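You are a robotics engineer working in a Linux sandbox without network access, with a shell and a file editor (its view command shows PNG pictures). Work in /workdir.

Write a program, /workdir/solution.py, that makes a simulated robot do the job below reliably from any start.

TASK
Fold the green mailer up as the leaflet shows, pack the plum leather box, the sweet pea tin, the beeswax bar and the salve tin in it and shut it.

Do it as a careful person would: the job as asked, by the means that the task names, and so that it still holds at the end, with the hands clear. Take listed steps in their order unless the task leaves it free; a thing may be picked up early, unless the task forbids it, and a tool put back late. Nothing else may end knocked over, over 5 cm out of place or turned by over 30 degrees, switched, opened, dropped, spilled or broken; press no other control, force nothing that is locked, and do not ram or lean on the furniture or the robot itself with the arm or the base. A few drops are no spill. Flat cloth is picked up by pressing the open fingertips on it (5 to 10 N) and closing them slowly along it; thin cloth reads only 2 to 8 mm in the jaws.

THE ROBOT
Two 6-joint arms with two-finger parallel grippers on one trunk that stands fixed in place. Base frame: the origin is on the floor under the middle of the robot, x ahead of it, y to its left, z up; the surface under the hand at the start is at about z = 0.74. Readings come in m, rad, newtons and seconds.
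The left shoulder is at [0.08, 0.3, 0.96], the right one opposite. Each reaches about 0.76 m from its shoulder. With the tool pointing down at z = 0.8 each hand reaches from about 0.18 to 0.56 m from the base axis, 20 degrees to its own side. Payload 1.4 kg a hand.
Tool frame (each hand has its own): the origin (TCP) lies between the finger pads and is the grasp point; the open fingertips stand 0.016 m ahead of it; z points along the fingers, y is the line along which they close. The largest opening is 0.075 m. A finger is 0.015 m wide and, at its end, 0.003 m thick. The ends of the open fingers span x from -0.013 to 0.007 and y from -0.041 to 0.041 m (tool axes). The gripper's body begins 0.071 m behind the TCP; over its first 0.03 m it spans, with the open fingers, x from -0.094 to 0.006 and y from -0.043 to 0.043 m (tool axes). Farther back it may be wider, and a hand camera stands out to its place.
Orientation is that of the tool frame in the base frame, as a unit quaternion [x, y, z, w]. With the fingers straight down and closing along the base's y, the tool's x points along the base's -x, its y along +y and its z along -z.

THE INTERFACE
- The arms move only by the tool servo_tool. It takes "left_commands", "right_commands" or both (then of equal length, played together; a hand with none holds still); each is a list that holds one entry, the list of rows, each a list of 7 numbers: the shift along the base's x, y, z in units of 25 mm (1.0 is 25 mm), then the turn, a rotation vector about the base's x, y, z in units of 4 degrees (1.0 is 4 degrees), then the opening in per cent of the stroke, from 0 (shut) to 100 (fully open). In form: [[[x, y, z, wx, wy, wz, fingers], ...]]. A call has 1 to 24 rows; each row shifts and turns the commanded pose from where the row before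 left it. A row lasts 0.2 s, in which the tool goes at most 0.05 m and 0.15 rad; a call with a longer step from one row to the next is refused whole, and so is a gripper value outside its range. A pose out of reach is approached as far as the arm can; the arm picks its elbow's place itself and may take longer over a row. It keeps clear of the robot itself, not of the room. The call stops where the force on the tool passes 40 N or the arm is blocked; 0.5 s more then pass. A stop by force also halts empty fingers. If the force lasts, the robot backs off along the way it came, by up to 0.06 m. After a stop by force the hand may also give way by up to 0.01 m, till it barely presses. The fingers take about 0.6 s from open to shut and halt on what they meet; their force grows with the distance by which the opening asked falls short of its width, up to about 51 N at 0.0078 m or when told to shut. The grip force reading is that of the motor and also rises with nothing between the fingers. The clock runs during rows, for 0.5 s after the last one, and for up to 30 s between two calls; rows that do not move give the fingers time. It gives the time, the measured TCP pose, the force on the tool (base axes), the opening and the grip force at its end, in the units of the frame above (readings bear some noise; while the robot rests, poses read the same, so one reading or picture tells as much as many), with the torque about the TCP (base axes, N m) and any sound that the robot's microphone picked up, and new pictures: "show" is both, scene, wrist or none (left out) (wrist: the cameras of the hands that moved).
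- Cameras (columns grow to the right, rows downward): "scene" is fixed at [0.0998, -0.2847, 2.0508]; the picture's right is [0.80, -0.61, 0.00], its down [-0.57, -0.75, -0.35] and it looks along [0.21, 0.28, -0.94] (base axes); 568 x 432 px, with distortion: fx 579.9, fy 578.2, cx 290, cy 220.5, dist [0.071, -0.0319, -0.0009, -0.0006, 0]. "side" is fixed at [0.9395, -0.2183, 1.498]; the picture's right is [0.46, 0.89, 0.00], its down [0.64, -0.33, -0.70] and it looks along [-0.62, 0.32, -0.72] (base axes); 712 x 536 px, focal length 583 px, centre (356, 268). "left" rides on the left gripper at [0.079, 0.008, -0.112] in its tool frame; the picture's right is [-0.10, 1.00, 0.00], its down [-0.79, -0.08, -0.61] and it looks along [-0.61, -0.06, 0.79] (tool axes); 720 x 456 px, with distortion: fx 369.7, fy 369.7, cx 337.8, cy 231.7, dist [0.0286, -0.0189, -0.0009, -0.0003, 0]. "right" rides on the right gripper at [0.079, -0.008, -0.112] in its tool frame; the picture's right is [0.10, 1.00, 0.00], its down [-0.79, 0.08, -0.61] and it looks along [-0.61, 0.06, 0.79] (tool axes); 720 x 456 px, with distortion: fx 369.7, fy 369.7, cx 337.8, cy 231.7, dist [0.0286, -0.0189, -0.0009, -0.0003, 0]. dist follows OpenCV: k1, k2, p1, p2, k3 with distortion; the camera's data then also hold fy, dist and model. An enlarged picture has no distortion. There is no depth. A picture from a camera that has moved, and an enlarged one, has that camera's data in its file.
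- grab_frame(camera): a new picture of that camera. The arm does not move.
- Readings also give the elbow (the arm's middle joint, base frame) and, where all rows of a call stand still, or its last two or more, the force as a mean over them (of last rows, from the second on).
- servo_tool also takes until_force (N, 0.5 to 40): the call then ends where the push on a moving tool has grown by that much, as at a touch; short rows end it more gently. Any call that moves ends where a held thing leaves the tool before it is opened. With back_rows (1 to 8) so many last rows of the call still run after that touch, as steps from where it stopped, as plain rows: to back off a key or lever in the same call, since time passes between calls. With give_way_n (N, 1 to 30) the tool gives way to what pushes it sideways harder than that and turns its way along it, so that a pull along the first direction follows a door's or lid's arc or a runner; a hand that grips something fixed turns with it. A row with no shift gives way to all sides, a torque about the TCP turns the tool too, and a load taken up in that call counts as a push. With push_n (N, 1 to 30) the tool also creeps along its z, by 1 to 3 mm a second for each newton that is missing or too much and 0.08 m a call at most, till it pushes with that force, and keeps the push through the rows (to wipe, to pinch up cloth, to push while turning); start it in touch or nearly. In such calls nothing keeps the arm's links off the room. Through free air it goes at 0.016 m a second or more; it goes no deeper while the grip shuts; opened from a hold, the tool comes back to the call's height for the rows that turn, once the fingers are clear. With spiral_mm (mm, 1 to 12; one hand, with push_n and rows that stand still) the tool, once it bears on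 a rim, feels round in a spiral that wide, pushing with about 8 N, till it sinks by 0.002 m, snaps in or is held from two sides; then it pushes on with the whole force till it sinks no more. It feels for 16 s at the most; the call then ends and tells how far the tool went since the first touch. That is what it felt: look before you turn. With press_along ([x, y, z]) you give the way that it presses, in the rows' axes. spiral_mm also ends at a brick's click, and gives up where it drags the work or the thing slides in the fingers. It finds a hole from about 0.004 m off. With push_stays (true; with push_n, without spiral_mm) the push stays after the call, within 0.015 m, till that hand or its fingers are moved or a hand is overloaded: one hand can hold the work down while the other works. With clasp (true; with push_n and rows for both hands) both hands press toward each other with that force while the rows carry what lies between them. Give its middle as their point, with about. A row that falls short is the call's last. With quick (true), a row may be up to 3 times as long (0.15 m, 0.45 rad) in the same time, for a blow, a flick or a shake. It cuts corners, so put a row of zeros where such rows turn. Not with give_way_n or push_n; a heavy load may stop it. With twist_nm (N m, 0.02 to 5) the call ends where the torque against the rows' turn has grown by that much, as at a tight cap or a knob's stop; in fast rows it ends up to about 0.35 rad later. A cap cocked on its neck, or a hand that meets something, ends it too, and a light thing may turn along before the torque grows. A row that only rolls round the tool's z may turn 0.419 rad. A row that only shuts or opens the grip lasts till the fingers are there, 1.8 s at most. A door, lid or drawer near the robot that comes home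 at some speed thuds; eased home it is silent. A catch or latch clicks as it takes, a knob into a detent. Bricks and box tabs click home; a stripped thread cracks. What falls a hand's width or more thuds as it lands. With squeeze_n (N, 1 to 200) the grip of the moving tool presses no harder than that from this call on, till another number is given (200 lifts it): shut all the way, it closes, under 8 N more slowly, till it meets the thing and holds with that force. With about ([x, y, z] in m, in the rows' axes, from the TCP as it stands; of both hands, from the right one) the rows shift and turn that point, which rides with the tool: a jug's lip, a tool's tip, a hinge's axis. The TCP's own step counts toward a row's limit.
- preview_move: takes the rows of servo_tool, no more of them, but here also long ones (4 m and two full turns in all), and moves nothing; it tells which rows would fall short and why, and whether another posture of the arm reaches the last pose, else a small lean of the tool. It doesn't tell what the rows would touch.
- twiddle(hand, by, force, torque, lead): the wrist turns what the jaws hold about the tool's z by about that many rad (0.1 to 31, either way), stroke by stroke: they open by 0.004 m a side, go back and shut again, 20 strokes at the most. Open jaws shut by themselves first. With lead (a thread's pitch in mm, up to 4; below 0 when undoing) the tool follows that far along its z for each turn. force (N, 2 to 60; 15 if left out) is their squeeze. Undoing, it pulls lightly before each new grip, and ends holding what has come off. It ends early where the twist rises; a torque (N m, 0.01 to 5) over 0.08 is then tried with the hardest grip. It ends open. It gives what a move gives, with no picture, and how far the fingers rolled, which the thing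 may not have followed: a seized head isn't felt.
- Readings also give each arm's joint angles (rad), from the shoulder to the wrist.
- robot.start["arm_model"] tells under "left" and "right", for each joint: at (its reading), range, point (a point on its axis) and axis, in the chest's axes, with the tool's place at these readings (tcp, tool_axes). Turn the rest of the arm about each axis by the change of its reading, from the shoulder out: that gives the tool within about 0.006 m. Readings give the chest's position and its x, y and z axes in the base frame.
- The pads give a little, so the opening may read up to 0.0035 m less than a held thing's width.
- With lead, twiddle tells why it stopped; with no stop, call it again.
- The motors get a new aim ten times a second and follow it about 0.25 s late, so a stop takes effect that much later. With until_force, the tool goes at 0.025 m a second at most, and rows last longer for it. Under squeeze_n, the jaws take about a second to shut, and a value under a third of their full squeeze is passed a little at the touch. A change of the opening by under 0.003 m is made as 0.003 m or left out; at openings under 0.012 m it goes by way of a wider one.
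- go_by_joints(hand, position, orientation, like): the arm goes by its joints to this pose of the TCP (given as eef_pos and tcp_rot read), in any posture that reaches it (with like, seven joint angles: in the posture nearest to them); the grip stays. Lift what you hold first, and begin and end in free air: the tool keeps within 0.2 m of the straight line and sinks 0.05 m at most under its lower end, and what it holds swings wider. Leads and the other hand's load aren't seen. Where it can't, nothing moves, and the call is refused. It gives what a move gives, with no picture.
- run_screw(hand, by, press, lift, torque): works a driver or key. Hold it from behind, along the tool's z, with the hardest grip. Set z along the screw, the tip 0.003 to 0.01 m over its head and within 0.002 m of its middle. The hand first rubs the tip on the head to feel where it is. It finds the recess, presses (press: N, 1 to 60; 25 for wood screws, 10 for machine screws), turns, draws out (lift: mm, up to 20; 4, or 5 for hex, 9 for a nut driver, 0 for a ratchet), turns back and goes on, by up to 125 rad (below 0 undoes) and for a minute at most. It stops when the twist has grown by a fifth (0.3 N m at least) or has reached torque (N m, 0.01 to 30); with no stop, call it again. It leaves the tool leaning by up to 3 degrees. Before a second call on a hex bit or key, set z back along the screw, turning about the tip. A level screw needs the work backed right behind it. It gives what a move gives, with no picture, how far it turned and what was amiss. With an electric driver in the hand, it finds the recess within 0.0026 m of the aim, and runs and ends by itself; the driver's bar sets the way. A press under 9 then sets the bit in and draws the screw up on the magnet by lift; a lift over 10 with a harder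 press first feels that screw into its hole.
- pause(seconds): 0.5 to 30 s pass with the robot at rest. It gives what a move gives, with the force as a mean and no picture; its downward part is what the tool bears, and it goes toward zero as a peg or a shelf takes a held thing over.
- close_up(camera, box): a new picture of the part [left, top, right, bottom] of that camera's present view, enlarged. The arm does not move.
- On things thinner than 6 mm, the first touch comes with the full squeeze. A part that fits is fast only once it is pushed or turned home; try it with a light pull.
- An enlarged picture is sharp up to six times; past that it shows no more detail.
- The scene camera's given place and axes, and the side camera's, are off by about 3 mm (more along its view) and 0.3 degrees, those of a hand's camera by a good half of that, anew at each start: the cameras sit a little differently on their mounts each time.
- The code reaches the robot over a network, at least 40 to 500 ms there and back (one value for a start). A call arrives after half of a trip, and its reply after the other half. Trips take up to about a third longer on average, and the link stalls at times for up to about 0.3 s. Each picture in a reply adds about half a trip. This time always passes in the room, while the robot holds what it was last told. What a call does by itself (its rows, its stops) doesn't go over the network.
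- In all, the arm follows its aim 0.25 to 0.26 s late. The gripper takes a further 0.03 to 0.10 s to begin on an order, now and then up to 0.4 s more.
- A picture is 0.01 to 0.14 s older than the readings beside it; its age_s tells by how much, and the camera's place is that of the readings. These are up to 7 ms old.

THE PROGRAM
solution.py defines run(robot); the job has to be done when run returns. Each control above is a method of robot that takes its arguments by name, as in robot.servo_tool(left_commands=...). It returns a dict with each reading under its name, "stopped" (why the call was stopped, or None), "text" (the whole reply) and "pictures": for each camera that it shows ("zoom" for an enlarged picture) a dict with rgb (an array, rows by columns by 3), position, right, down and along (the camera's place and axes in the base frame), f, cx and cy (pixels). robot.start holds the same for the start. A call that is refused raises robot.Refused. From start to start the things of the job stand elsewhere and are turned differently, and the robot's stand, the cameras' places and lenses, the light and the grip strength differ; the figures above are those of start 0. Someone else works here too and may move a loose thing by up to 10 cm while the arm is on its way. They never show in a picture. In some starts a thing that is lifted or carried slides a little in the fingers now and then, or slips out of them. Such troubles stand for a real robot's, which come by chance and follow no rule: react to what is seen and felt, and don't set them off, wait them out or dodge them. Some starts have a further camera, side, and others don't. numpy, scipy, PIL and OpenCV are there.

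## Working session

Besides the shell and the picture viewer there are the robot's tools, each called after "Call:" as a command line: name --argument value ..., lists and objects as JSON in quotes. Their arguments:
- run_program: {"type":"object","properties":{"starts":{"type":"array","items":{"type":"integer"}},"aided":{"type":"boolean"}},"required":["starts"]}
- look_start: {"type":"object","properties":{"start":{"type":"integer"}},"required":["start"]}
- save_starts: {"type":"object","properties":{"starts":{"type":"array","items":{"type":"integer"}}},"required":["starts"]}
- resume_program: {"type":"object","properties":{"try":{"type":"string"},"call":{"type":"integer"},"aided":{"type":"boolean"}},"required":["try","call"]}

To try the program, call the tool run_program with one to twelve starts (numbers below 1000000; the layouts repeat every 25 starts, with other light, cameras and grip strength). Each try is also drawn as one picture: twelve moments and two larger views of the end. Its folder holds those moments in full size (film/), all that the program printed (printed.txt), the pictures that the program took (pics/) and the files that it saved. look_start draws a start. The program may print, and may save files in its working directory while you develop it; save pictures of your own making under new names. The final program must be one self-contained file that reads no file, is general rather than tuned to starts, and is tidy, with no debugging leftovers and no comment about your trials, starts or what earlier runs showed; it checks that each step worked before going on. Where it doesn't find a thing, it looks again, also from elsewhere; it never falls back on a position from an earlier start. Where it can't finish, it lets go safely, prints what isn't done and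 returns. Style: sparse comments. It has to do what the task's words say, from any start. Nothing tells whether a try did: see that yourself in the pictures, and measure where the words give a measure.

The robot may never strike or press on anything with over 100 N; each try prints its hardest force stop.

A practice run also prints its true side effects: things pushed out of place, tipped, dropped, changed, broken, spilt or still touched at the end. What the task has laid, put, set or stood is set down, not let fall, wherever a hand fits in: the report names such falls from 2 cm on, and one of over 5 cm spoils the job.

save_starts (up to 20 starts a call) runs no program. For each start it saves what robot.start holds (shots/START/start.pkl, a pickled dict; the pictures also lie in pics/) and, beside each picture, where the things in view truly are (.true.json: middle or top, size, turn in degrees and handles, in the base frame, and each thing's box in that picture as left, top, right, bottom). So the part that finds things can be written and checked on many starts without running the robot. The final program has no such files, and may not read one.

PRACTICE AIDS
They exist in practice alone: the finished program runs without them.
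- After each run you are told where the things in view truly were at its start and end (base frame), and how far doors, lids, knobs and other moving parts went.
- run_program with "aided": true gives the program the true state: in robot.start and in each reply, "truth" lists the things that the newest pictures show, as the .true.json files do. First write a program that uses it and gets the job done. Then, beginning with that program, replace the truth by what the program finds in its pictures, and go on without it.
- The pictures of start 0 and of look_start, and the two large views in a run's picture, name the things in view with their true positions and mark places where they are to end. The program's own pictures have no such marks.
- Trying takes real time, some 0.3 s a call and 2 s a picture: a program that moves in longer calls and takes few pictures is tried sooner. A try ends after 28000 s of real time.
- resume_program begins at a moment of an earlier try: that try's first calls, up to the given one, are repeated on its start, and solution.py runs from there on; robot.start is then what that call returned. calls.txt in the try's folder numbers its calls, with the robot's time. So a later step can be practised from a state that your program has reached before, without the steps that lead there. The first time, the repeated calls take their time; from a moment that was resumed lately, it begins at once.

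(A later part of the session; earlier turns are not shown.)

```bash
cd /workdir; cat src/g_work.py
```

```text
def facing(z, x):
    z = unit(z)
    x = unit(x - z * (z @ x))
    return np.c_[x, np.cross(z, x), z]


def by_tip(R, point, tip=TIP):
    return pose(R, point - R @ tip)


def upright(most):
    return ORIENTATIONS[-ORIENTATIONS[:, 2, 2] > np.cos(rad(most))]


def crease(fold, angle, rest):
    """About the torque that holds a crease at this angle."""
    return PANELS[fold].length * (0.75 + angle / 400) * min((angle - rest) / (12 + 0.8 * max(rest, 0)), 1)


def rest_after(angle):
    return 0.58 * (angle - 12)


DIRECTIONS = np.array([unit(d) for d in product((-1, -0.4, 0, 0.4, 1), repeat=3) if max(map(abs, d)) == 1])
HOLD, CLAMP, SQUEEZE, SPAN = 20, 14, 28, 0.07
ROUTES = ((0.02, 12), (0.008, 150), (0.002, 150))
# Rolling a side: angles of its two top creases, the fingertip's place on the inner wall, tilt, push, drag, the outer finger's place.
ROLL = ((23, 9, 36, 11, 2, 0.5, 200), (30, 9, 26, 11, 3, 1, 200), (55, 9, 24, 11, 3.6, 0.5, 200), (80, 10, 24, 12, 4.3, 0.5, 200),
        (95, 18, 24, 12, 4.6, 1, 126), (93, 42, 29, 9, 4.3, 2, 115), (92, 62, 36, 4, 3.5, 2, 111), (90, 80, 42, 0, 3, 2, 110))
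STEPWISE = False
SIDES = {hand: [f'{hand} {name}' for name in ('outer', 'top', 'inner')] for hand in HANDS}
HOLDING = np.array([rot(EZ, rad(turn)) @ DOWN @ rot(EY, rad(lean)) for turn in range(0, 360, 30) for lean in (-12, 0, 12, 24)])
PARKED = {hand: Aim(pose(facing(-EZ, np.array([-0.5, s, 0])), (0.31, 0.3 * s, 0.93)), 0.04) for hand, s in SIDE.items()}


class Plan:
    """A stroke of one hand from a free entry on, with the pose in which the other hand holds the mailer down."""

    def __init__(self, cost, hand, entry, path, hold=None):
        self.cost, self.hand, self.entry, self.path, self.hold = cost, hand, entry, path, hold


class Key:
    """A moment of a stroke across a crease. The fingertip's place and its push are given outward and up."""

    def __init__(self, state, tip, tilt, gap, push):
        self.state, self.tip, self.tilt, self.gap, self.push = state, np.array(tip), tilt, gap, push


def best_plan(plans, what, good=10):
    found = []
    for plan in filter(None, plans):
        found.append(plan)
        if plan.cost < good:
            break
    if not found:
        raise Failure(f'no hand can get at the {what}')
    return min(found, key=lambda plan: plan.cost)


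class Hands(Sight):
    """Travel through free space, and holding the mailer down."""

    holding, depth = None, 0

    def space(self, changes=None, without=()):
        panels = {name: T for name, T in self.belief.poses(changes).items() if name not in without}
        return Space(panels, self.fixtures + list(self.things.values()))

    def grips(self, hand):
        return self.holding == hand and self.arms[hand].aim.gap < 0.005

    def room(self, hand, changes=None, without=(), alone=False):
        """The space of a working hand, beside the other one where that grips a wall or is to be parked."""
        other, space = OTHER[hand], self.space(changes, without)
        aim = self.arms[other].aim if self.grips(other) else PARKED[other] if alone else None
        return space.beside(other, aim.T, aim.gap, aim.push) if aim else space

    def ways(self, goals):
        """Clear ways for the hands, taken in the order given, or None."""
        now, ways, alone = {hand: arm.aim for hand, arm in self.arms.items()}, {}, self.space()
        for hand, goal in goals.items():
            other, gap = now[OTHER[hand]], goal.gap
            space = alone.beside(OTHER[hand], other.T, other.gap, other.push)
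            if space.cost(hand, goal.T[None], gap)[0] > alone.cost(hand, goal.T[None], gap)[0] + TIGHT:
                return None
            gaps = {now[hand].gap, gap}
            way = next(filter(None, (route(hand, now[hand].T, goal.T, gaps, space, *ask) for ask in ROUTES)), None)
            if not way:
                return None
            near = sum(space.cost(hand, np.array(way), max(gaps), extra) > 30 for extra in (0.018, 0.035))
            pace = 0.45 + 0.45 * np.max([np.pad(near, 2)[k:k + len(way)] for k in (1, 2, 3)], 0)
            ways[hand] = [Aim(T, gap if k > len(way) // 3 else now[hand].gap, rows=pace[k]) for k, T in enumerate(way)] + [goal]
            now[hand] = goal
        return ways

    def together(self, ways):
        balls = []
        for hand, way in ways.items():
            at = spread(self.arms[hand].aim, way, 0.045, 0.135)[1]
            balls.append(body(hand, solve_joints(hand, np.array([at(t).T for t in np.arange(1, 20) / 20])), STROKE, COARSE))
        return apart(*balls).min() > ARM_MARGIN

    def arrange(self, goals, last=False):
        """Bring the hands to these aims through free space."""
        goals = {hand: goal for hand, goal in goals.items()
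                 if max(*distance(self.arms[hand].aim.T, goal.T), abs(self.arms[hand].aim.gap - goal.gap)) > 1e-4}
        if not goals:
            return
        if self.holding in goals:
            self.let_go()
        ways = self.ways(goals) or len(goals) > 1 and self.ways(dict(reversed(goals.items())))
        if not ways:
            if last:
                raise Failure('there is no clear way for the hands')
            self.arrange({hand: PARKED[hand] for hand in HANDS if hand in goals or not self.grips(hand)}, True)
            return self.arrange(goals, True)
        for batch in [ways] if len(ways) > 1 and self.together(ways) else [dict([way]) for way in ways.items()]:
            self.move(batch, 0.045, 0.135)

    def way_off(self, hand, T, gap, space):
        """The nearest free pose to which a hand gets straight from where it touches."""
        lengths = np.arange(0.007, 0.08, 0.007)
        poses = pose(p=DIRECTIONS[:, None] * lengths[:, None]) @ T
        pierced = space.pierced(hand, np.concatenate([[[T]] * len(poses), poses], 1), gap)
        best = np.argsort(space.cost(hand, poses[:, 1], gap, 0.009) + 1e4 * pierced[:, 3])[:36]
        poses = poses[best]
        cost = space.cost(hand, poses.reshape(-1, 4, 4), gap, 0.009).reshape(poses.shape[:2]) + 1e4 * pierced[best]
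        total = np.cumsum(cost, 1) / 4 + 6 * cost + 400 * lengths + 3 * (poses[:, -1:, :3, 3] - T[:3, 3]) @ T[:3, 2] / lengths[-1]
        return poses[:, 2:].reshape(-1, 4, 4)[total[:, 2:].argmin()]

    def holder(self, hand, names, spaces, points, pushes):
        """The best pose in which an open hand holds the mailer down against these pushes, its lack of room and its drawbacks."""
        M, poses = self.belief.M, self.belief.poses()
        grid = np.array([(x, y, CARD) for x in np.arange(-0.05, 0.26, 0.025) for y in np.arange(-0.224, 0.23, 0.032)])
        T = M @ by_tip(HOLDING[None], grid[:, None]).reshape(-1, 4, 4)
        if self.holding == hand:
            T = np.r_[T, [self.arms[hand].aim.T]]
        for jaw in (1, -1):
            tips = T[:, :3] @ (0, jaw * SPAN / 2, TIP[2], 1)
            T = T[np.min([PANELS[name].beyond(apply(inv(poses[name]), tips)[:, :2]) for name in names], 0) < -0.009]
        twist = np.abs(np.cross(T[:, None, :3, 3] - points, pushes)[..., 2]).max(1)
        wish = (twist / 0.12) ** 2 + (deg(np.arccos(-T[:, 2, 2])) / 8) ** 2 + 4 * np.any(T != self.arms[hand].aim.T, (1, 2))
        strokes = np.stack([pose(p=0.03 * EZ) @ T] + [T] * len(spaces), 1)
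        best, worst = choose(hand, strokes, [Station(spaces[0], SPAN)] + [Station(space, SPAN, -HOLD * EZ) for space in spaces], wish)
        return T[best], worst, wish[best]

    def held(self, cost, hand, entry, path, states, supports=('floor',)):
        """The plan for a stroke through these states with a hold by the other hand, or None."""
        if self.grips(OTHER[hand]):
            return Plan(cost, hand, entry, path)
        spaces = [self.space(state).beside(hand, aim.T, aim.gap, aim.push) for state, aim in zip(states, path)]
        points, pushes = np.array([apply(aim.T, TIP) for aim in path]), np.array([aim.push for aim in path])
        hold, tight, drawback = self.holder(OTHER[hand], supports, spaces, points, pushes)
        log('   plan', hand, round(cost), round(tight), round(drawback, 1), (apply(inv(self.belief.M), hold[:3, 3]) * 1000).round())
        return Plan(cost + tight + drawback, hand, entry, path, hold) if tight < TIGHT else None

    def begin(self, plan, force=HOLD):
        """Go to the plan's entry, hold the mailer down, look from close by and move the plan to where the mailer is seen."""
        other, before, goals = OTHER[plan.hand], self.belief.M, {plan.hand: plan.entry}
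        if plan.hold is None:
            if not self.grips(other):
                goals = {other: PARKED[other], **goals}
        elif self.holding != other or np.any(plan.hold != self.arms[other].aim.T):
            goals[other] = Aim(shifted(plan.hold, 0.03 * EZ), SPAN)
        self.arrange(goals)
        if plan.hold is not None and self.holding != other:
            self.arrange({other: Aim(shifted(plan.hold, 0.03 * EZ), SPAN)})
            self.move({other: [Aim(shifted(plan.hold, 0.009 * EZ))]}, 0.012)
            self.touch({other: [Aim(plan.hold), Aim(plan.hold, SPAN, -2 * EZ, 3), Aim(plan.hold, SPAN, -force * EZ)]})
            self.holding = other
        self.look([plan.hand])
        change = self.belief.M @ inv(before)
        return [Aim(change @ aim.T, aim.gap, change[:3, :3] @ aim.push) for aim in plan.path]

    def touch(self, paths):
        """A slow move into contact; a force stop at the first touch is no harm."""
        try:
            self.move(paths, 0.003)
        except Stopped:
            self.move(paths, 0.002)

    def let_go(self):
        hand = self.holding
        if hand:
            T, gripped, self.holding = self.arms[hand].aim.T, self.grips(hand), None
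            if gripped:
                self.move({hand: [Aim(T, push=-EZ / 2)]})
                self.move({hand: [Aim(T, min(self.arms[hand].gap + 0.024, STROKE))]}, squeeze_n=200)
                self.move({hand: [Aim(shifted(T, -self.depth * T[:3, 2]))]}, 0.015)
            else:
                self.move({hand: [Aim(T, push=-2 * EZ), Aim(shifted(T, 0.005 * EZ), rows=1.5), Aim(shifted(T, 0.03 * EZ))]}, 0.02)

    def creased(self, state):
        for fold, angle in state.items():
            self.belief.set(fold, max(self.belief[fold][0], rad(rest_after(angle))), rad(4 + angle / 25))


class Work(Hands):
    """The strokes that fold the card."""

    def edge_keys(self, fold, name, spot, way, finger, angles, force, depth, tilt, gap, bend=()):
        """Keys that push a panel's edge up; force, depth, tilt and gap are tables over the angle."""
        keys, start, sunk = [], angles[0], None
        for angle in angles:
            state = {fold: angle, **{other: max(self.belief.angles[other], min(0.8 * (angle - start), most)) for other, most in zip(bend, (24, 11))}}
            edge = apply(panel_poses(np.eye(4), {**self.belief.angles, **state})[name], spot)
            u, z, sunk = edge @ way, edge[2], min(edge[2], 0.015) if sunk is None else sunk
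            push, deep, lean, wide = (np.interp(angle, *table) for table in (force, depth, tilt, gap))
            need = crease(fold, angle, start)
            lift = max((need - push * z) / max(u - PANELS[fold].point @ way, 0.01), -0.3 * push)
            deep, lean = max(deep / 1000, sunk), rad(lean)
            u += (finger < 0) * (0.003 + 0.107 * deep) - deep * np.sin(lean)
            keys.append(Key(state, (u, max(z - deep * np.cos(lean), 0)), deg(lean), wide / 1000, (-push, lift)))
        return keys

    def plan_across(self, hand, way, finger, keys, places, leans, touched, supports=('floor',), signs=(1, -1)):
        """The best stroke through the keys by the outer (1) or the inner (-1) finger.

        Places along the crease and pairs of first and last sideways leans come with what each costs."""
        M, first = self.belief.M, keys[0]
        out, along = M[:3, :3] @ way, M[:3, :3] @ np.cross(EZ, way)
        keys = [Key(first.state, first.tip + offset, first.tilt, first.gap, (0, 0)) for offset in ((0.011, 0.035), (0.011, 0))] + keys
        shares = np.clip((np.array([max(key.state.values()) + sum(key.state.values()) for key in keys]) - 50) / 90, 0, 1)
        strokes, wish = [], []
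        for (place, dislike), sign, (start, end, strain) in product(places, signs, leans):
            strokes.append([])
            wish.append(dislike + strain)
            for key, share in zip(keys, shares):
                lean = start + share * (end - start)
                R = rot(along, rad(key.tilt)) @ rot(out, rad(lean)) @ facing(-EZ, sign * along)
                tip = TIP + (0.006 * np.clip(-sign * lean / 4, -1, 1) * (1 - share), finger * sign * key.gap / 2, 0)
                strokes[-1].append(by_tip(R, M[:3, 3] + key.tip[0] * out + place * along + key.tip[1] * EZ, tip))
        pushes = [key.push[0] * out + key.push[1] * EZ for key in keys]
        stations = [Station(self.room(hand, key.state, touched * (k > 1)), key.gap, push) for k, (key, push) in enumerate(zip(keys, pushes))]
        best, worst = choose(hand, np.array(strokes), stations, wish)
        log('   across', hand, round(worst), round(wish[best], 1), str(list(product(places, signs, leans))[best]).replace('np.float64', ''))
        if worst < TIGHT:
            entry, *path = (Aim(T, key.gap, push) for T, key, push in zip(strokes[best], keys, pushes))
            return self.held(worst + wish[best], hand, entry, path, [key.state for key in keys[1:]], supports)

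    def meet(self, plan, force=HOLD):
        """Set a finger against the edge; returns the rest of the stroke, moved to where the edge was felt."""
        hand, (beside, edge, *arc) = plan.hand, self.begin(plan, force)
        out = unit(beside.T[:3, 3] - edge.T[:3, 3])
        down = -2 * EZ * (apply(beside.T, TIP)[2] < TABLE_Z + 0.006)
        self.move({hand: [Aim(shifted(beside.T, 0.008 * EZ))]}, 0.012)
        self.settle([hand], 0.004)
        self.touch({hand: [Aim(beside.T, push=down)]})
        if not down.any():
            return [edge, *arc]
        self.move({hand: [Aim(edge.T, push=0.75 * down), Aim(edge.T, push=edge.push + down / 2)]}, 0.005)
        miss = self.arms[hand].T[:3, 3] - edge.T[:3, 3]
        log('   miss', (miss @ self.belief.M[:3, :3] * 1000).round(1))
        if abs(miss @ out) < 0.011:
            return [Aim(shifted(aim.T, miss), aim.gap, aim.push) for aim in arc]

    def leave(self, hand, out):
        T = self.arms[hand].aim.T
        self.move({hand: [Aim(shifted(T, d * out + h * EZ)) for d, h in ((0.003, 0), (0.014, 0.012), (0.014, 0.03))]}, 0.015)

    def plan_pry(self, hand, wall):
        ear, way = f'{hand} {wall} ear', SIDE[hand] * EY
        keys = self.edge_keys(ear, ear, 0.1666 * way, way, 1, steps(0, 44, 9), ((0, 44), (5, 4.4)), ([0], [0]), ([0], [5]), ([0], [50]))
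        places = [(SIDE[hand] * PANELS[wall].axis[1] * x, 0) for x in mm(88, 96, 104)]
        return self.plan_across(hand, way, 1, keys, places, [(a, a, (a / 3) ** 2) for a in range(-12, 13, 4)], [ear], ('floor', wall))

    def pry(self, plan):
        """Lift a flat panel by the friction of a finger pad against its edge."""
        arc = self.meet(plan)
        if arc and STEPWISE:
            for aim in arc:
                self.move({plan.hand: [aim]}, 0.009)
                self.report()
        elif arc:
            self.move({plan.hand: arc}, 0.009)
            self.report()
        self.leave(plan.hand, SIDE[plan.hand] * self.belief.M[:3, 1])

    def plan_grip(self, hand):
        """A grip on the front wall, from its present slant to upright."""
        M, s, now = self.belief.M, SIDE[hand], self.belief.angles['front']
        axis, angles = (PANELS['front'].point, EY), steps(max(now, min(now + 25, 62)), 87, 12)
        strokes, wish = [], []
        for y, lean in product((45, 60, 75), (8, 16, 24)):
            upright = by_tip(rot(EX, -s * rad(lean)) @ facing(-EZ, s * EY), mm(-66.5, s * y, 41))
            arc = [hinge(*axis, rad(a - 90)) @ upright for a in angles]
            first = by_tip(arc[0][:3, :3], apply(hinge(*axis, rad(now - 90)) @ upright, TIP))
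            strokes.append(M @ [shifted(first, -0.05 * first[:3, 2]), first, *arc])
            wish.append(((y - 60) / 10) ** 2 + ((lean - 16) / 5) ** 2)
        stations = [Station(self.room(hand, None, without, True), 0.04) for without in ([], ['front'])]
        stations += [Station(self.space({'front': a}, ['front']), 0, -CLAMP * EZ * (a > 86)) for a in angles]
        best, worst = choose(hand, np.array(strokes), stations, wish)
        log('   grip', hand, round(worst), best)
        if worst < TIGHT:
            entry, first, *arc = strokes[best]
            return Plan(worst, hand, Aim(entry, 0.04), [Aim(first, 0.04)] + [Aim(T, 0, -3 * EZ) for T in arc])

    def grip_front(self, plan):
        """Grip the front wall and stand it upright; this hand then holds the mailer."""
        hand, (first, shut, *arc) = plan.hand, self.begin(plan)
        self.move({hand: [Aim(shifted(first.T, -0.03 * first.T[:3, 2]))]}, 0.012)
        self.settle([hand], 0.004)
        self.move({hand: [first]}, 0.012)
        self.move({hand: [Aim(first.T, 0.018), Aim(shut.T, 0, -EZ, 3)]}, rest=2, squeeze_n=40)
        self.let_go()
        self.move({hand: arc + [Aim(arc[-1].T, 0, -CLAMP * EZ)]}, 0.008, 0.06)
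        self.holding, self.depth = hand, 0.045
        self.belief.set('front', rad(87), rad(3))

    def plan_flap(self, hand, force=4.5, tilt=5):
        outer, top, inner = SIDES[hand]
        way = SIDE[hand] * EY
        keys = self.edge_keys(outer, inner, 0.2483 * way, way, 1, (0, 4, 9, 16, 24, 33, 44, 56), ((10, 35, 60), (force, 2.8, 1.5)),
                              ((24, 56), (0, 12)), ([0], [tilt]), ([0], [60]), (top, inner))
        leans = [(-SIDE[hand] * a, -SIDE[hand] * b, (a / 3) ** 2 + ((b - a) / 12) ** 2) for a in range(-4, 13, 4) for b in range(-8, 33, 8)]
        return self.plan_across(hand, way, 1, keys, [(x, 0) for x in mm(-16, -8, 0, 8, 16)], leans, SIDES[hand])

    def plan_side(self, hand):
        outer, top, inner = SIDES[hand]
        way = SIDE[hand] * EY
        keys = self.edge_keys(outer, inner, 0.2483 * way, way, -1, steps(self.belief.angles[outer], 80, 12), ((35, 60), (2.2, 1.4)),
                              ([0], [24]), ([0], [11]), ((35, 70), (52, 70)), (top, inner))
        for first, second, radius, tilt, force, drag, outside in ROLL:
            state = {outer: 90, top: first, inner: second}
            frame = panel_poses(np.eye(4), state)[inner]
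            tip = apply(frame, (0.1831 + radius / 1000) * way)
            u, push = tip @ way + 0.003 * (first < 70), force * frame[:3, 2] + drag * frame[:3, :3] @ way
            keys.append(Key(state, (u, tip[2]), tilt, min(outside / 1000 - u, 0.07), (min(push @ way, 0), push[2])))
        places = [(x, 0) for x in mm(-16, -8, 0, 8, 16)]
        leans = [(-SIDE[hand] * a, -SIDE[hand] * b, ((b - a) / 12) ** 2 + ((b - 32) / 12) ** 2) for a in range(0, 33, 8) for b in range(8, 41, 8)]
        return self.plan_across(hand, way, -1, keys, places, leans, [outer, top, inner, f'{hand} front ear', f'{hand} back ear'], signs=[SIDE[hand]])

    def roll_side(self, plan):
        """Pry a side up, roll its inner wall over and squeeze it home; this hand then grips the side."""
        hand, arc = plan.hand, self.meet(plan)
        out = SIDE[hand] * self.belief.M[:3, 1]
        if not arc:
            return self.leave(hand, out)
        if STEPWISE:
            self.move({hand: arc[:-5]}, 0.012)
            for aim in arc[-5:]:
                self.move({hand: [aim]}, 0.012)
                self.grab(hand)
                self.report()
        else:
            self.move({hand: arc}, 0.012)
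        return self.seat(hand)

    def seat(self, hand):
        """Lean the jaws along the rolled side till the palm presses its top down, and squeeze the tabs home."""
        M = self.belief.M

        def astride(x, z):
            return M @ by_tip(rot(EY, rad(-48)) @ DOWN, mm(x, SIDE[hand] * 103.5, z))

        log('   seat', self.room(hand, {f: 90 for f in SIDES[hand]}, SIDES[hand] + [f'{hand} front ear', f'{hand} back ear']).cost(hand, np.array([astride(20, 28), astride(20, 17)]), 0.014))
        self.move({hand: [Aim(astride(20, 29), 0.015)]}, 0.008, 0.07)
        self.report()
        for f in (4, 12, 22):
            self.move({hand: [Aim(astride(20, 17), 0.015, -f * EZ)]}, 0.005, rest=1)
            self.report()
        self.move({hand: [Aim(astride(20, 17), 0, -22 * EZ)]}, rest=3, squeeze_n=12)
        self.report()
        self.move({hand: [Aim(astride(20, 17), 0, -22 * EZ)]}, rest=3, squeeze_n=30)
        self.report()
        self.move({hand: [Aim(astride(20, 17), 0.04, -2 * EZ)]}, rest=1, squeeze_n=200)
        self.report()
        self.move({hand: [Aim(astride(20, 29), 0.04)]}, rest=1)
        self.report()
        self.move({hand: [Aim(astride(20, 29), 0)]}, rest=3, squeeze_n=30)
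        self.let_go()
        self.holding, self.depth = hand, 0.085
        self.move({hand: [Aim(self.arms[hand].aim.T, 0, -CLAMP * EZ)]})
        for name in SIDES[hand]:
            self.belief.set(name, rad(90), rad(3))
        return True

    def plan_hoist(self, hand, wall, angle):
        M, s, angles = self.belief.M, SIDE[hand], steps(self.belief.angles[wall], angle, 12)
        turns = np.array([hinge(PANELS[wall].point, PANELS[wall].axis, rad(a)) for a in angles])
        options = list(product((1, -1), range(-8, 49, 8)))
        grips = [by_tip(rot(EX, -s * rad(lean)) @ facing(-EZ, x * EY), mm(-100 * PANELS[wall].axis[1], s * (133 - lean / 6), 3.3 + 0.1 * abs(lean)))
                 for x, lean in options]
        strokes = np.array([M @ turns[0] @ np.concatenate([[shifted(T, 0.04 * EZ)], inv(turns[0]) @ turns @ T]) for T in grips])
        stations = [Station(self.room(hand, alone=True), STROKE)]
        stations += [Station(self.room(hand, {wall: a}, [f'{hand} {wall} ear'], True), 0.064) for a in angles]
        best, worst = choose(hand, strokes, stations, [(lean / 12) ** 2 for _, lean in options])
        log('   hoist', hand, wall, angle, round(worst), options[best])
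        if worst < TIGHT:
            entry, *path = strokes[best]
            return Plan(worst, hand, Aim(entry, STROKE), [Aim(T, STROKE, -1.3 * EZ) for T in path])

    def hoist(self, plan):
        """Start a wall's fold by taking its raised ear by both edges and turning it; returns the way it went."""
        hand, (grip, *arc) = plan.hand, self.begin(plan)
        self.move({hand: [Aim(shifted(grip.T, 0.022 * EZ))]}, 0.012)
        self.settle([hand], 0.003)
        self.move({hand: [Aim(shifted(grip.T, 0.007 * EZ))]}, 0.008)
        self.touch({hand: [Aim(grip.T, push=-EZ)]})
        self.move({hand: [Aim(grip.T, 0, -EZ)]}, rest=2, squeeze_n=SQUEEZE)
        self.holding, self.depth = hand, 0.058
        if self.arms[hand].gap < 0.05:
            return self.let_go()
        self.move({hand: [Aim(aim.T, 0, aim.push) for aim in arc]}, 0.01, 0.08)
        self.report()
        return arc

    def behind(self, hand, names, spot, frame):
        """Puts the shut fingers, however they are turned, against the panels' outer face with their tips at the spot."""
        centres, radii, jaws = FINE[hand]
        near = (jaws != 0) & (centres[:, 2] > -0.03)
        centres, radii = centres[near] - TIP, radii[near]

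        def place(R):
            X = centres @ R.transpose(0, 2, 1) @ frame[:3, :3]
            flat = (X[..., :2] + spot[:2]).reshape(-1, 2)
            over = np.min([PANELS[name].beyond(flat) for name in names], 0).reshape(X.shape[:2]) < 0.003
            sink = np.where(over, X[..., 2] + radii, 0).max(1)
            points = apply(frame, spot) - sink[:, None] * frame[:3, 2]
            return by_tip(R, points), (sink / 0.003) ** 2 + 8 * (1 + R[:, 2, 2]) ** 2 + 4 * (1 - R[:, :, 2] @ frame[:3, 2])

        return place

    def plan_push(self, hand, names, spots, states, supports=('floor',), press=0):
        frames = [self.belief.poses(state)[names[0]] for state in states]
        spots, stations, other = np.broadcast_to(spots, (len(states), 3)), [], OTHER[hand]
        for k, (state, frame, spot) in enumerate(zip(states, frames, spots)):
            (fold, angle), = state.items()
            lever = np.linalg.norm(np.cross(spot - PANELS[fold].point, PANELS[fold].axis))
            push = crease(fold, angle, states[0][fold]) / lever * frame[:3, 2] - press * (k == len(states) - 1) * EZ
            stations.append(Station(self.room(hand, state), 0, push, self.behind(hand, names, spot, frame)))
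        path, worst = steer(hand, stations)
        for again in (True, False):
            if worst > TIGHT:
                log('   steer', hand, worst)
                return None
            aims = [Aim(T, 0, station.push) for T, station in zip(path, stations)]
            plan = self.held(worst, hand, None, aims, states, supports)
            if plan:
                space = self.room(hand) if plan.hold is None else self.space().beside(other, plan.hold, SPAN, -HOLD * EZ)
                plan.entry, plan.states = Aim(self.way_off(hand, path[0], 0, space), 0), states
                return plan
            if again:
                points, pushes = np.array([T[:3, 3] for T in path]), np.array([station.push for station in stations])
                guess = [station.space.beside(hand, by_tip(facing(f[:3, 2] * 0.3 - EZ - 0.7 * SIDE[hand] * EY, -EX), p), 0)
                         for station, f, p in zip(stations, frames, points)]
                hold = self.holder(other, supports, guess, points, pushes)[0]
                for station in stations:
                    station.space = station.space.beside(other, hold, SPAN, -HOLD * EZ)
                path, worst = steer(hand, stations)

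    def push(self, plan, press=0.0):
        """Fold through the plan's states with shut fingertips."""
        hand, path = plan.hand, self.begin(plan)
        self.move({hand: path[:1]}, 0.008)
        if STEPWISE:
            for k in range(1, len(path), 2):
                self.move({hand: path[k:k + 2]}, 0.014)
                self.report()
        else:
            self.move({hand: path[1:]}, 0.014)
        last = path[-1]
        if press:
            self.move({hand: [Aim(last.T, 0, last.push + press * unit(last.push))]}, rest=1)
        self.report()
        self.creased(plan.states[-1])
        rests, other = self.belief.angles, self.arms[OTHER[hand]].aim
        back = [aim.T for aim, state in zip(path, plan.states) if any(state[fold] > rests[fold] - 25 for fold in state)]
        off = self.way_off(hand, back[0], 0, self.space().beside(OTHER[hand], other.T, other.gap, other.push))
        self.move({hand: [Aim(T) for T in back[::-1] + [off]]}, 0.025)
```

```bash
cd /workdir; cat src/e_motion.py src/f_sight.py src/h_job.py src/x_base.py flow.py
```

```text
FLEX, BACKLASH = mm(1.3, 1.3, 1.3, 9, 14, 10), mm(2.7, 0.7, 0, 2.2, 1.8, 1.8)
FRICTION, FRICTION_RISE = mm(6.3, 9.5, 1, 9, 9, 9), mm(1.5, 1.6, 3.5, 6, 9, 6)
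WRIST_LAG = np.array([0, 0, 0, 0.8, 0.8, 0.8])


def loads(hand, q, push):
    """Torque on each joint from the arm's weight and from the fingertips' push."""
    T, points, axes = joint_frames(hand, q)
    masses = ((1.4, points[1:3].mean(0), 2), (1.0, points[2:4].mean(0), 3), (0.45, points[4], 4), (0.9, apply(T, (-0.03, 0, -0.09)), 6))
    weight = sum(9.81 * mass * np.cross(centre - points, axes)[:, 2] * (np.arange(6) < joints) for mass, centre, joints in masses)
    return weight - give(hand, q, push) * STIFFNESS


def slack(load, way):
    """How far each link stands from where its motor reads."""
    return FLEX * load + BACKLASH * np.clip(4 * load - way * np.maximum(1 - np.abs(4 * load), 0), -1, 1)


class Aim:
    """A wanted true tool pose, with the jaws' opening and the force that the fingertips are to exert."""

    def __init__(self, T, gap=None, push=(0, 0, 0), rows=0.01):
        self.T, self.gap, self.push, self.rows = T, gap, np.array(push, float), rows


class Arm:
    """Turns wanted poses into commands that allow for the joints' offsets, friction and softness."""

    def __init__(self, hand, reading, belief):
        self.hand, self.belief = hand, belief
        self.read(reading)
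        self.restart(STROKE)

    def read(self, reading):
        self.q = np.delete(reading[self.hand + '_joint angles'], 2)
        self.gap = reading[self.hand + '_finger_gap']
        self.force = np.array(reading[self.hand + '_ft_force'])

    def restart(self, gap):
        self.way, self.trim, self.push = np.zeros(6), np.zeros(6), np.zeros(3)
        self.wanted, self.path = self.q, self.links
        self.sent, self.aim = joint_frames(self.hand, self.q)[0], Aim(self.T, gap)

    @property
    def links(self):
        return self.q + slack(loads(self.hand, self.q, self.push), self.way)

    @property
    def T(self):
        return self.belief.tool(self.hand, self.links)

    def command(self, aim):
        """The joint angles that are wanted, and those to be asked for."""
        q = self.belief.joints(self.hand, aim.T)
        moved, load = q - self.path, loads(self.hand, q, aim.push)
        self.way = np.clip(self.way + moved / 0.002, -1, 1)
        self.trim = self.trim * np.exp(-np.abs(moved) / 0.03)
        self.path, self.wanted, self.aim, self.push = q, q - slack(load, self.way), aim, aim.push
        return q, self.wanted + self.way * (FRICTION + FRICTION_RISE * np.abs(load)) + self.trim + give(self.hand, q, aim.push)

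    def correct(self):
        """Lean on each joint that has stuck short of its place."""
        miss = self.wanted - self.q
        off = np.abs(miss) > np.array([1.5, 1.5, 1.5, 3, 3, 8]) / 1000
        turned = off & (np.sign(miss) != self.way)
        self.trim = np.where(turned, 0, self.trim + off * np.clip(miss, -0.012, 0.012))
        self.way = np.where(off, np.sign(miss), self.way)

    def follow(self, aims):
        """The poses to ask for, with a lead for the wrist, which lags behind the other joints."""
        first = self.path
        path, asked = (np.array(part) for part in zip(*map(self.command, aims)))
        path = np.vstack([first, path, path[-1]])
        asked += WRIST_LAG * (path[2:] - path[:-2]) / 2
        return joint_frames(self.hand, np.clip(asked, Q_MIN + 0.01, Q_MAX - 0.01))[0]

    def rows_to(self, T, gap, n):
        rows, self.sent = [row(self.sent, T, gap, n)] * n, T
        return rows


def row(A, B, gap, parts=1):
    shift, turn = (B[:3, 3] - A[:3, 3]) / 0.025, deg(rotvec(B[:3, :3] @ A[:3, :3].T)) / 4
    return [float(v) for v in (*shift / parts, *turn / parts, np.clip(100 * gap / STROKE, 0, 100))]


def spread(last, path, step, turn):
    """One aim a row along a list of aims, at an even pace."""
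    aims = [last]
    for aim in path:
        aims.append(Aim(aim.T, aims[-1].gap if aim.gap is None else aim.gap, aim.push, aim.rows))
    lengths = [max(d / step, a / turn, np.linalg.norm(A.push - B.push) / 8, B.rows)
               for A, B in zip(aims, aims[1:]) for d, a in [distance(A.T, B.T)]]
    marks = np.r_[0, np.cumsum(lengths)]

    def at(share):
        k = min(np.searchsorted(marks, share * marks[-1] - 1e-9), len(lengths))
        A, B, t = aims[k - 1], aims[k], (share * marks[-1] - marks[k - 1]) / lengths[k - 1]
        return Aim(between(A.T, B.T, t), A.gap + t * (B.gap - A.gap), A.push + t * (B.push - A.push))

    return marks[-1], at


class Rig:
    def __init__(self, robot):
        self.robot, self.belief = robot, Belief()
        self.arms = {hand: Arm(hand, robot.start, self.belief) for hand in HANDS}

    def call(self, control, **arguments):
        reply = getattr(self.robot, control)(**arguments)
        if 'left_joint angles' in reply:
            for arm in self.arms.values():
                arm.read(reply)
        return reply

    def move(self, paths, step=0.025, turn=0.11, rest=0, carrying=False, **options):
        """Take the hands together along their lists of aims."""
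        saved = {hand: dict(vars(arm)) for hand, arm in self.arms.items()}
        paths = {hand: spread(self.arms[hand].aim, path, step, turn) for hand, path in paths.items()}
        count = int(np.ceil(max(length for length, _ in paths.values())))
        aims = {hand: [at(min(k / count, 1)) for k in range(1, count + rest + 2)] for hand, (_, at) in paths.items()}
        asked = {hand: self.arms[hand].follow(aims[hand]) for hand in paths}
        rows, sent, gaps = self.cut_up(asked, {hand: [aim.gap for aim in aims[hand]] for hand in paths})
        if not self.allowed(sent, saved):
            for hand, arm in self.arms.items():
                vars(arm).update(saved[hand])
            raise Failure('the arms would come too near each other')
        done = 0
        while done < len(sent['left']):
            reply = self.call('servo_tool', **{hand + '_commands': [r[done:done + 24]] for hand, r in rows.items()}, **options)
            if not carrying and 'left the tool' in (reply['stopped'] or ''):
                done = min(done + int(re.search(r'\d+', reply['stopped'])[0]), len(sent['left']) - 1)
                for hand in paths:
                    self.arms[hand].sent = joint_frames(hand, self.arms[hand].q)[0]
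                rows, sent, gaps = self.cut_up({hand: sent[hand][done:] for hand in paths}, {hand: gaps[hand][done:] for hand in paths})
                done = 0
            elif reply['stopped'] or 'out of reach' in reply['text']:
                for hand in paths:
                    self.realign(hand, reply['stopped'])
                raise Stopped(f"a hand was held up ({reply['stopped'] or 'out of reach'})")
            else:
                done += 24

    def cut_up(self, asked, gaps):
        """Rows that are short enough, with the poses and openings that they lead to."""
        rows, sent, openings = {hand: [] for hand in asked}, {hand: [] for hand in HANDS}, {hand: [] for hand in asked}
        for k in range(max(map(len, asked.values()))):
            n = int(np.ceil(max(max(d / 0.049, a / 0.148, 1) for hand in asked for d, a in [distance(self.arms[hand].sent, asked[hand][k])])))
            for hand in asked:
                rows[hand] += self.arms[hand].rows_to(asked[hand][k], gaps[hand][k], n)
                openings[hand] += [gaps[hand][k]] * n
            for hand, arm in self.arms.items():
                sent[hand] += [arm.sent] * n
        return rows, {hand: np.array(poses) for hand, poses in sent.items()}, openings

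    def allowed(self, sent, saved):
        """Where the way is tight, ask the robot whether it would follow it."""
        balls = {hand: body(hand, solve_joints(hand, poses), self.arms[hand].aim.gap, COARSE) for hand, poses in sent.items()}
        room = apart(*balls.values())
        for X, radii in balls.values():
            room = np.minimum(room, stand_room(X, radii))
        tight = [k for k in np.argsort(room)[:8] if room[k] < 0.012]
        if not tight:
            return True
        rows = {}
        for hand, poses in sent.items():
            picked = [saved[hand]['sent'], *poses[sorted({*tight, *range(0, max(tight), len(poses) // 15 + 1)})]]
            rows[hand + '_commands'] = [[row(A, B, self.arms[hand].aim.gap) for A, B in zip(picked, picked[1:])]]
        return 'fall short' not in self.call('preview_move', **rows)['text']

    def realign(self, hand, stopped):
        arm = self.arms[hand]
        T = joint_frames(hand, arm.q)[0]
        if not stopped:
            with suppress(self.robot.Refused):
                self.call('go_by_joints', hand=hand, position=T[:3, 3].tolist(),
                          orientation=Rot.from_matrix(T[:3, :3]).as_quat().tolist())
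        arm.restart(arm.aim.gap)
        arm.sent = T

    def settle(self, hands, within=0.002, tries=2):
        for _ in range(tries):
            late = [hand for hand in hands if distance(self.arms[hand].T, self.arms[hand].aim.T)[0] > within]
            if not late:
                return
            for hand in late:
                self.arms[hand].correct()
            self.move({hand: [self.arms[hand].aim] for hand in late})


class Sight(Rig):
    """Keeps the belief up to date from pictures."""

    def __init__(self, robot):
        super().__init__(robot)
        self.things, self.fixtures, self.fixed = {}, [], {}

    def view(self, camera, picture):
        view = View(camera, picture, self.arms.get(camera))
        self.belief.aim(view)
        balls = [body(hand, arm.links + self.belief[hand + ' joints'], arm.gap, FINE) for hand, arm in self.arms.items()]
        view.hide([(apply(self.belief.trunk, X[0]), radii) for X, radii in balls], STAND[:1] + list(self.things.values()))
        return view

    def grab(self, camera):
        return self.view(camera, self.call('grab_frame', camera=camera)['pictures'][camera])

    def zoom(self, camera, points):
        """An enlarged view of these points by a fixed camera."""
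        whole = self.fixed[camera]
        uv, size = whole.project(points), np.array(whole.shape[::-1])
        half = np.clip((np.ptp(uv, axis=0) / size).max() + 0.06, 0.17, 1) * size / 2
        middle = np.clip((uv.min(0) + uv.max(0)) / 2, half, size - half)
        box = [int(v) for v in (*(middle - half), *(middle + half))]
        return self.view(camera, self.call('close_up', camera=camera, box=box)['pictures']['zoom'])

    def outline(self):
        return np.concatenate([apply(T, PANELS[name].spots[::6]) for name, T in self.belief.poses().items()])

    def look(self, cameras=None, folds=()):
        """Refit the mailer to new pictures, after a search over the angles of the folds named."""
        views = [self.grab(camera) if camera in HANDS else self.zoom(camera, self.outline())
                 for camera in cameras or (*self.fixed, *HANDS)]
        return self.belief.refit(views, folds)


class Job(Work):
    def find_mailer(self, views):
        belief = self.belief
        belief.set('place', (0.38, 0, 0), belief.first[belief.at['place']])
        if belief.search(views, 0.208, rad(45)) < 0.4:
            return False
        seen, found = sum(belief.fit(views).values())
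        return found > max(40, 0.5 * seen)

    def lookouts(self, turn, lean, height, aside):
        """Clear poses from which the hands' cameras see the blank."""
        middle, space, aims = apply(self.belief.M, (0.03, 0, 0)), self.space(), {}
        for hand, s in SIDE.items():
            R = rot(EZ, -s * rad(turn)) @ DOWN @ rot(EY, rad(lean[0])) @ rot(EX, s * rad(lean[1]))
            wanted = middle + 0.11 * R[:, 0] * (1, 1, 0) + (0, s * aside, height)
            offsets = np.array(list(product(steps(-0.1, 0.1, 0.025), s * steps(0, 0.12, 0.03), (0, 0.03))))
            T = pose(R, wanted + offsets)
            cost = space.cost(hand, T, SPAN, 0.012) + 1e3 * (s * (T[:, 1, 3] - middle[1] / 2) < 0.12)
            aims[hand] = Aim(T[(cost + 100 * np.linalg.norm(offsets, axis=1)).argmin()], SPAN)
            space = space.beside(hand, aims[hand].T, SPAN)
        return aims

    def survey(self):
        pictures = self.robot.start['pictures']
        self.fixed = {camera: self.view(camera, pictures[camera]) for camera in ('scene', 'side') if camera in pictures}
        if not self.find_mailer([self.fixed['scene']]):
            self.move({hand: [Aim(shifted(arm.T, 0.03 * EZ)), PARKED[hand]] for hand, arm in self.arms.items()})
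            if not self.find_mailer([self.grab(camera) for camera in self.fixed]):
                raise Failure('the flat mailer was not found')
        else:
            self.belief.fit([self.view(camera, picture) for camera, picture in pictures.items() if camera != 'scene'])
        M = self.belief.M
        self.fixtures = [(M @ pose(rot(EY, rad(27)), (0.335, 0, 0)) @ pose(p=(0.1, 0, 0.1)), mm(100, 500, 260)),
                         (M @ pose(p=(0.1, -0.65, 0)), mm(400, 200, 150))]
        for arm in self.arms.values():
            arm.aim = Aim(arm.T, STROKE)
        for lookout in ((100, (10, 10), 0.1, 0.06), (30, (0, -14), 0.13, 0.08), (85, (-12, 0), 0.08, 0.03)):
            self.arrange(self.lookouts(*lookout))
            self.look(HANDS)


import pickle, os, time, traceback
np.set_printoptions(suppress=True, precision=3, linewidth=200)
LOG = open('log.txt', 'w')
def log(*a):
    print(*a, file=LOG, flush=True)
SHORT = lambda k: k.replace('left ', 'L').replace('right ', 'R').replace(' wall', '').replace('wall ', '').replace('lid wing', 'wing').replace('front ear', 'fe').replace('back ear', 'be').replace('lid tuck', 'tuck').replace(' flap', '')
LONG = {SHORT(n): n for n in FOLDS}
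ITEM_NAMES = ('plum leather box', 'sweet pea tin', 'beeswax bar', 'salve tin')
def tool(down, across):
    z = unit(down); x = unit(np.asarray(across, float) - z * (z @ across))
    return np.c_[x, np.cross(z, x), z]
class _P(pickle.Pickler):
    def persistent_id(s, o):
        if isinstance(o, type) and globals().get(o.__name__) is o: return o.__name__
class _U(pickle.Unpickler):
    def persistent_load(s, n): return globals()[n]
class X(Job):
    cheat = stepwise = False
    def __init__(s, robot):
        s.n = 0; s.fing = {}; s.ang = {}; s.data = []; s.t = 0; s.trueM = None; s.true = {}; s.seen = set()
        super().__init__(robot)
        s.note(robot.start); log('wall clock', time.strftime('%X'))
    def note(s, r):
        for t in r.get('truth') or []:
            s.true[t['name']] = t
            if 'now' in t and t['name'].startswith('green'): s.ang[SHORT(t['name'][13:])] = t['now']; s.seen.add(SHORT(t['name'][13:]))
            if t['name'] == 'green mailer': s.trueM = pose(rot(EZ, rad(t['yaw'] + 90)), t['centre'][:2] + [.74]); s.tilt = t['tilt']; s.truez = t['centre'][2]
    def true_things(s):
        for n in ITEM_NAMES:
            if n in s.true: t = s.true[n]; s.things[n] = pose(rot(EZ, rad(t['yaw'])), t['centre']), np.array(t['size']) / 2
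    def show_truth(s, tag, belief=True):
        if s.trueM is None:
            log('  ', tag, s.n, f'{s.t:.0f}s', s.belief['place'], ' '.join(f'{SHORT(k)}:{v:.0f}' for k, v in s.belief.angles.items() if abs(v) > .6)); return
        b = s.belief.angles
        log('  ', tag, s.n, f'{s.t:.0f}s', 'dM', (apply(inv(s.M), s.trueM[:3, 3])[:2] * 1000).round(1).tolist(), round(deg(rotvec(s.trueM[:3, :3] @ s.M[:3, :3].T))[2], 1), f'tilt{s.tilt}' if s.tilt else '',
            ' '.join(f"{k}:{v:.0f}{'' if k in s.seen else '?'}" + (f'({b[LONG[k]]:.0f})' if k in LONG and abs(b[LONG[k]] - v) > 1.5 else '') for k, v in sorted(s.ang.items()) if abs(v) > .6 or k in LONG and abs(b[LONG[k]]) > 1.5))
        s.seen = set()
    def adopt(s):
        s.belief.set('place', (*s.trueM[:2, 3], heading(s.trueM)), [1e-3, 1e-3, .01])
        for k, v in s.ang.items():
            if k in LONG: s.belief.set(LONG[k], rad(v), .01)
    def look(s, cameras=None, folds=()):
        tally = super().look(cameras, folds)
        s.show_truth('LOOK ' + str(sum(tally.values()).astype(int).tolist()))
        if s.cheat: s.adopt()
        return tally
    def report(s):
        s.zoom('side' if 'side' in s.fixed else 'scene', s.outline()); s.show_truth('MID')
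        for h, a in s.arms.items():
            if np.abs(a.aim.push).max() > .5 and a.aim.push[2] > -10:
                d = solve_joints(h, a.sent) - a.q
                fr = FRICTION + FRICTION_RISE * np.abs(loads(h, a.q, a.push)); tau = STIFFNESS * (d - a.way * fr); J = np.array([give(h, a.q, e) * STIFFNESS for e in np.eye(3)]); w = 1 / (STIFFNESS * fr)
                F = np.linalg.lstsq(J.T * w[:, None], tau * w, rcond=None)[0]
                log('      force', h, (F @ s.M[:3, :3]).round(1), 'ff', (a.aim.push @ s.M[:3, :3]).round(1))
    M = property(lambda s: s.belief.M)
    def checkpoint(s, name):
        d = dict(s.__dict__); d.pop('robot'); d['data'] = []
        _P(open(f'ck_{name}.pkl', 'wb')).dump(d); log('CHECKPOINT', name, s.n, f't={s.t}', time.strftime('%X'), f'cpu {time.process_time():.0f}')
    @classmethod
    def restore(c, robot, f):
        s = c.__new__(c); s.__dict__.update(_U(open('/workdir/runs/' + f, 'rb')).load()); s.robot = robot; s.n0 = s.n
        return s
    def call(s, control, **k):
        before = {h: a.q.copy() for h, a in s.arms.items()}
        s.n += 1
        r = super().call(control, **k); s.t = r.get('time', s.t); s.note(r)
        if control == 'servo_tool':
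            extra = [l[:150] for l in r['text'].split('\n') if not l.startswith(('time', 'left_', 'right_', 'chest', 'left joints', 'right joints', 'truth', 'stopped')) and l]
            log(s.n, f'{s.t:.0f}s', *[f"{h[0]} {s.tip(h).round().astype(int).tolist()} e{((a.T[:3,3]-a.aim.T[:3,3])@s.M[:3,:3]*1000).round(0).astype(int).tolist()} F{a.force.round().astype(int).tolist()} g{a.gap*1000:.0f}" for h, a in s.arms.items() if h + '_commands' in k], (r['stopped'] or '')[:90], extra or '')
            for h, a in s.arms.items():
                if h + '_commands' in k:
                    s.data.append(dict(n=s.n, h=h, q=a.q, before=before[h], cmd=solve_joints(h, a.sent), wanted=a.wanted, way=a.way, push=a.aim.push, rows=k[h + '_commands'][0], F=a.force))
            pickle.dump(s.data, open('data.pkl', 'wb'))
        return r
    def tip(s, h):
        return (apply(inv(s.M) @ s.arms[h].T, (0, s.fing.get(h, 0) * s.arms[h].gap / 2, .016)) * 1000).round(1)
    def at(s, p, R, f=0, gap=.075, push=(0, 0, 0)):
        a = Aim(s.M @ pose(R, np.array(p) / 1000 - R @ np.array([0, f * gap / 2, .016])), gap, s.M[:3, :3] @ push); a.f = f
        return a
    def go(s, left=None, right=None, settle=False, **k):
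        P = {h: v if isinstance(v, list) else [v] for h, v in (('left', left), ('right', right)) if v is not None}
        for h, v in P.items():
            for a in v:
                s.fing[h] = getattr(a, 'f', 0)
                if joint_room(solve_joints(h, a.T)) < .02: log('   TIGHT', h, solve_joints(h, a.T))
        r = s.move(P, **k)
        if settle: s.settle(P)
        return r
def guard(f):
    def run(robot):
        try: f(robot)
        except Exception:
            log(traceback.format_exc()[-900:])
        log('END', time.strftime('%X'), f'cpu {time.process_time():.0f}')
    return run
def after(x,fold,*others):
    x.belief.loosen('place',[.002,.002,.015])
    for o in others: x.belief.loosen(o,rad(4))
    x.look(folds=[fold] if fold else [])
def pry_ear(x,wall,hands=HANDS):
    for k in range(3):
        p=best_plan([x.plan_pry(h,wall) for h in hands],'ear',0); ear=f'{p.hand} {wall} ear'
        x.pry(p); x.creased({ear:40}); after(x,ear)
        if x.belief.angles[ear]>9: break
    x.checkpoint(wall+'pry')
    return p.hand
def s_back(x):
    h=pry_ear(x,'back')
    p=best_plan((x.plan_hoist(h,'back',a) for a in (65,55,45)),'ear',25)
    arc=x.hoist(p)
    x.move({h:[Aim(a.T,0,-EZ/2) for a in arc[::-1][:len(arc)//2+1]]},.015,.11); x.let_go()
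    x.creased({'back':55}); after(x,'back',h+' back ear'); x.checkpoint('backhoist')
def plan_back(x,h):
    s=SIDE[h]; A=[*steps(x.belief.angles['back']-1,118,12),124,128,131,140,150]; S=[{'back':a} for a in A]
    return x.plan_push(h,('back',h+' wing','lid','tuck'),[mm(np.interp(a,(85,118,124,131),(200,180,160,121)),s*np.interp(a,(50,90,131),(112,102,70)),0) for a in A],S,(OTHER[h]+' outer',OTHER[h]+' inner'),16)
def s_push(x):
    x.push(best_plan((plan_back(x,h) for h in HANDS),'lid',40))
    after(x,'back','lid','left back ear','right back ear'); x.checkpoint('back')
def s_front(x):
    x.belief.set('left front ear',rad(15),.01); x.belief.set('right front ear',rad(15),.01)
    for a in (55,48,41):
        P=[p for p in (x.plan_hoist(h,'front',a) for h in HANDS) if p and p.cost<30]
        if P: break
    x.belief.set('left front ear',0,.01); x.belief.set('right front ear',0,.01)
    h=pry_ear(x,'front',[p.hand for p in P])
    p=best_plan((x.plan_hoist(h,'front',b) for b in (a,a-7,a-14)),'ear',40)
    x.hoist(p); x.belief.set('front',rad(a-4),rad(6)); after(x,'front',h+' front ear'); x.checkpoint('fronthoist')
    x.grip_front(best_plan([x.plan_grip(OTHER[h])],'front')); x.belief.loosen('place',[.006,.006,.03]); after(x,None,h+' front ear'); x.checkpoint('grip')
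def s_ears(x):
    h=OTHER[x.holding]
    for wall in ('front','back'):
        e=f'{h} {wall} ear'; S=[{e:a} for a in steps(x.belief.angles[e]-1,155 if wall=='front' else 150,15)]
        x.push(best_plan([x.plan_push(h,(e,),mm(-104 if wall=='front' else 93,SIDE[h]*150,0),S)],e))
        after(x,e,wall); x.checkpoint(SHORT(e))
def s_flap(x):
    global STEPWISE
    h=OTHER[x.holding]
    for k,v in enumerate(((4.5,5),(6,8),(6,3))):
        STEPWISE=k>0 or x.stepwise
        x.pry(best_plan([x.plan_flap(h,*v)],'side')); x.creased({h+' outer':56}); after(x,h+' outer',h+' top',h+' inner')
        if x.belief.angles[h+' outer']>12: break
    STEPWISE=False; x.checkpoint(h+'flap')
def s_raise(x):
    h=OTHER[x.holding]
    if x.belief.angles['back']<83:
        S=[{'back':a} for a in steps(x.belief.angles['back']-3,95,8)]
        x.push(best_plan((x.plan_push(h,(h+' wing','lid'),mm(a,SIDE[h]*b,0),S) for a,b in ((200,104),(230,104),(175,104),(250,85))),'lid',25))
        after(x,'back','lid'); x.checkpoint('raise')
def s_side(x):
    global STEPWISE
    h=OTHER[x.holding]
    STEPWISE=True
    x.roll_side(best_plan([x.plan_side(h)],'side')); STEPWISE=False
    after(x,None,'front','back'); x.checkpoint(h+'side')
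```

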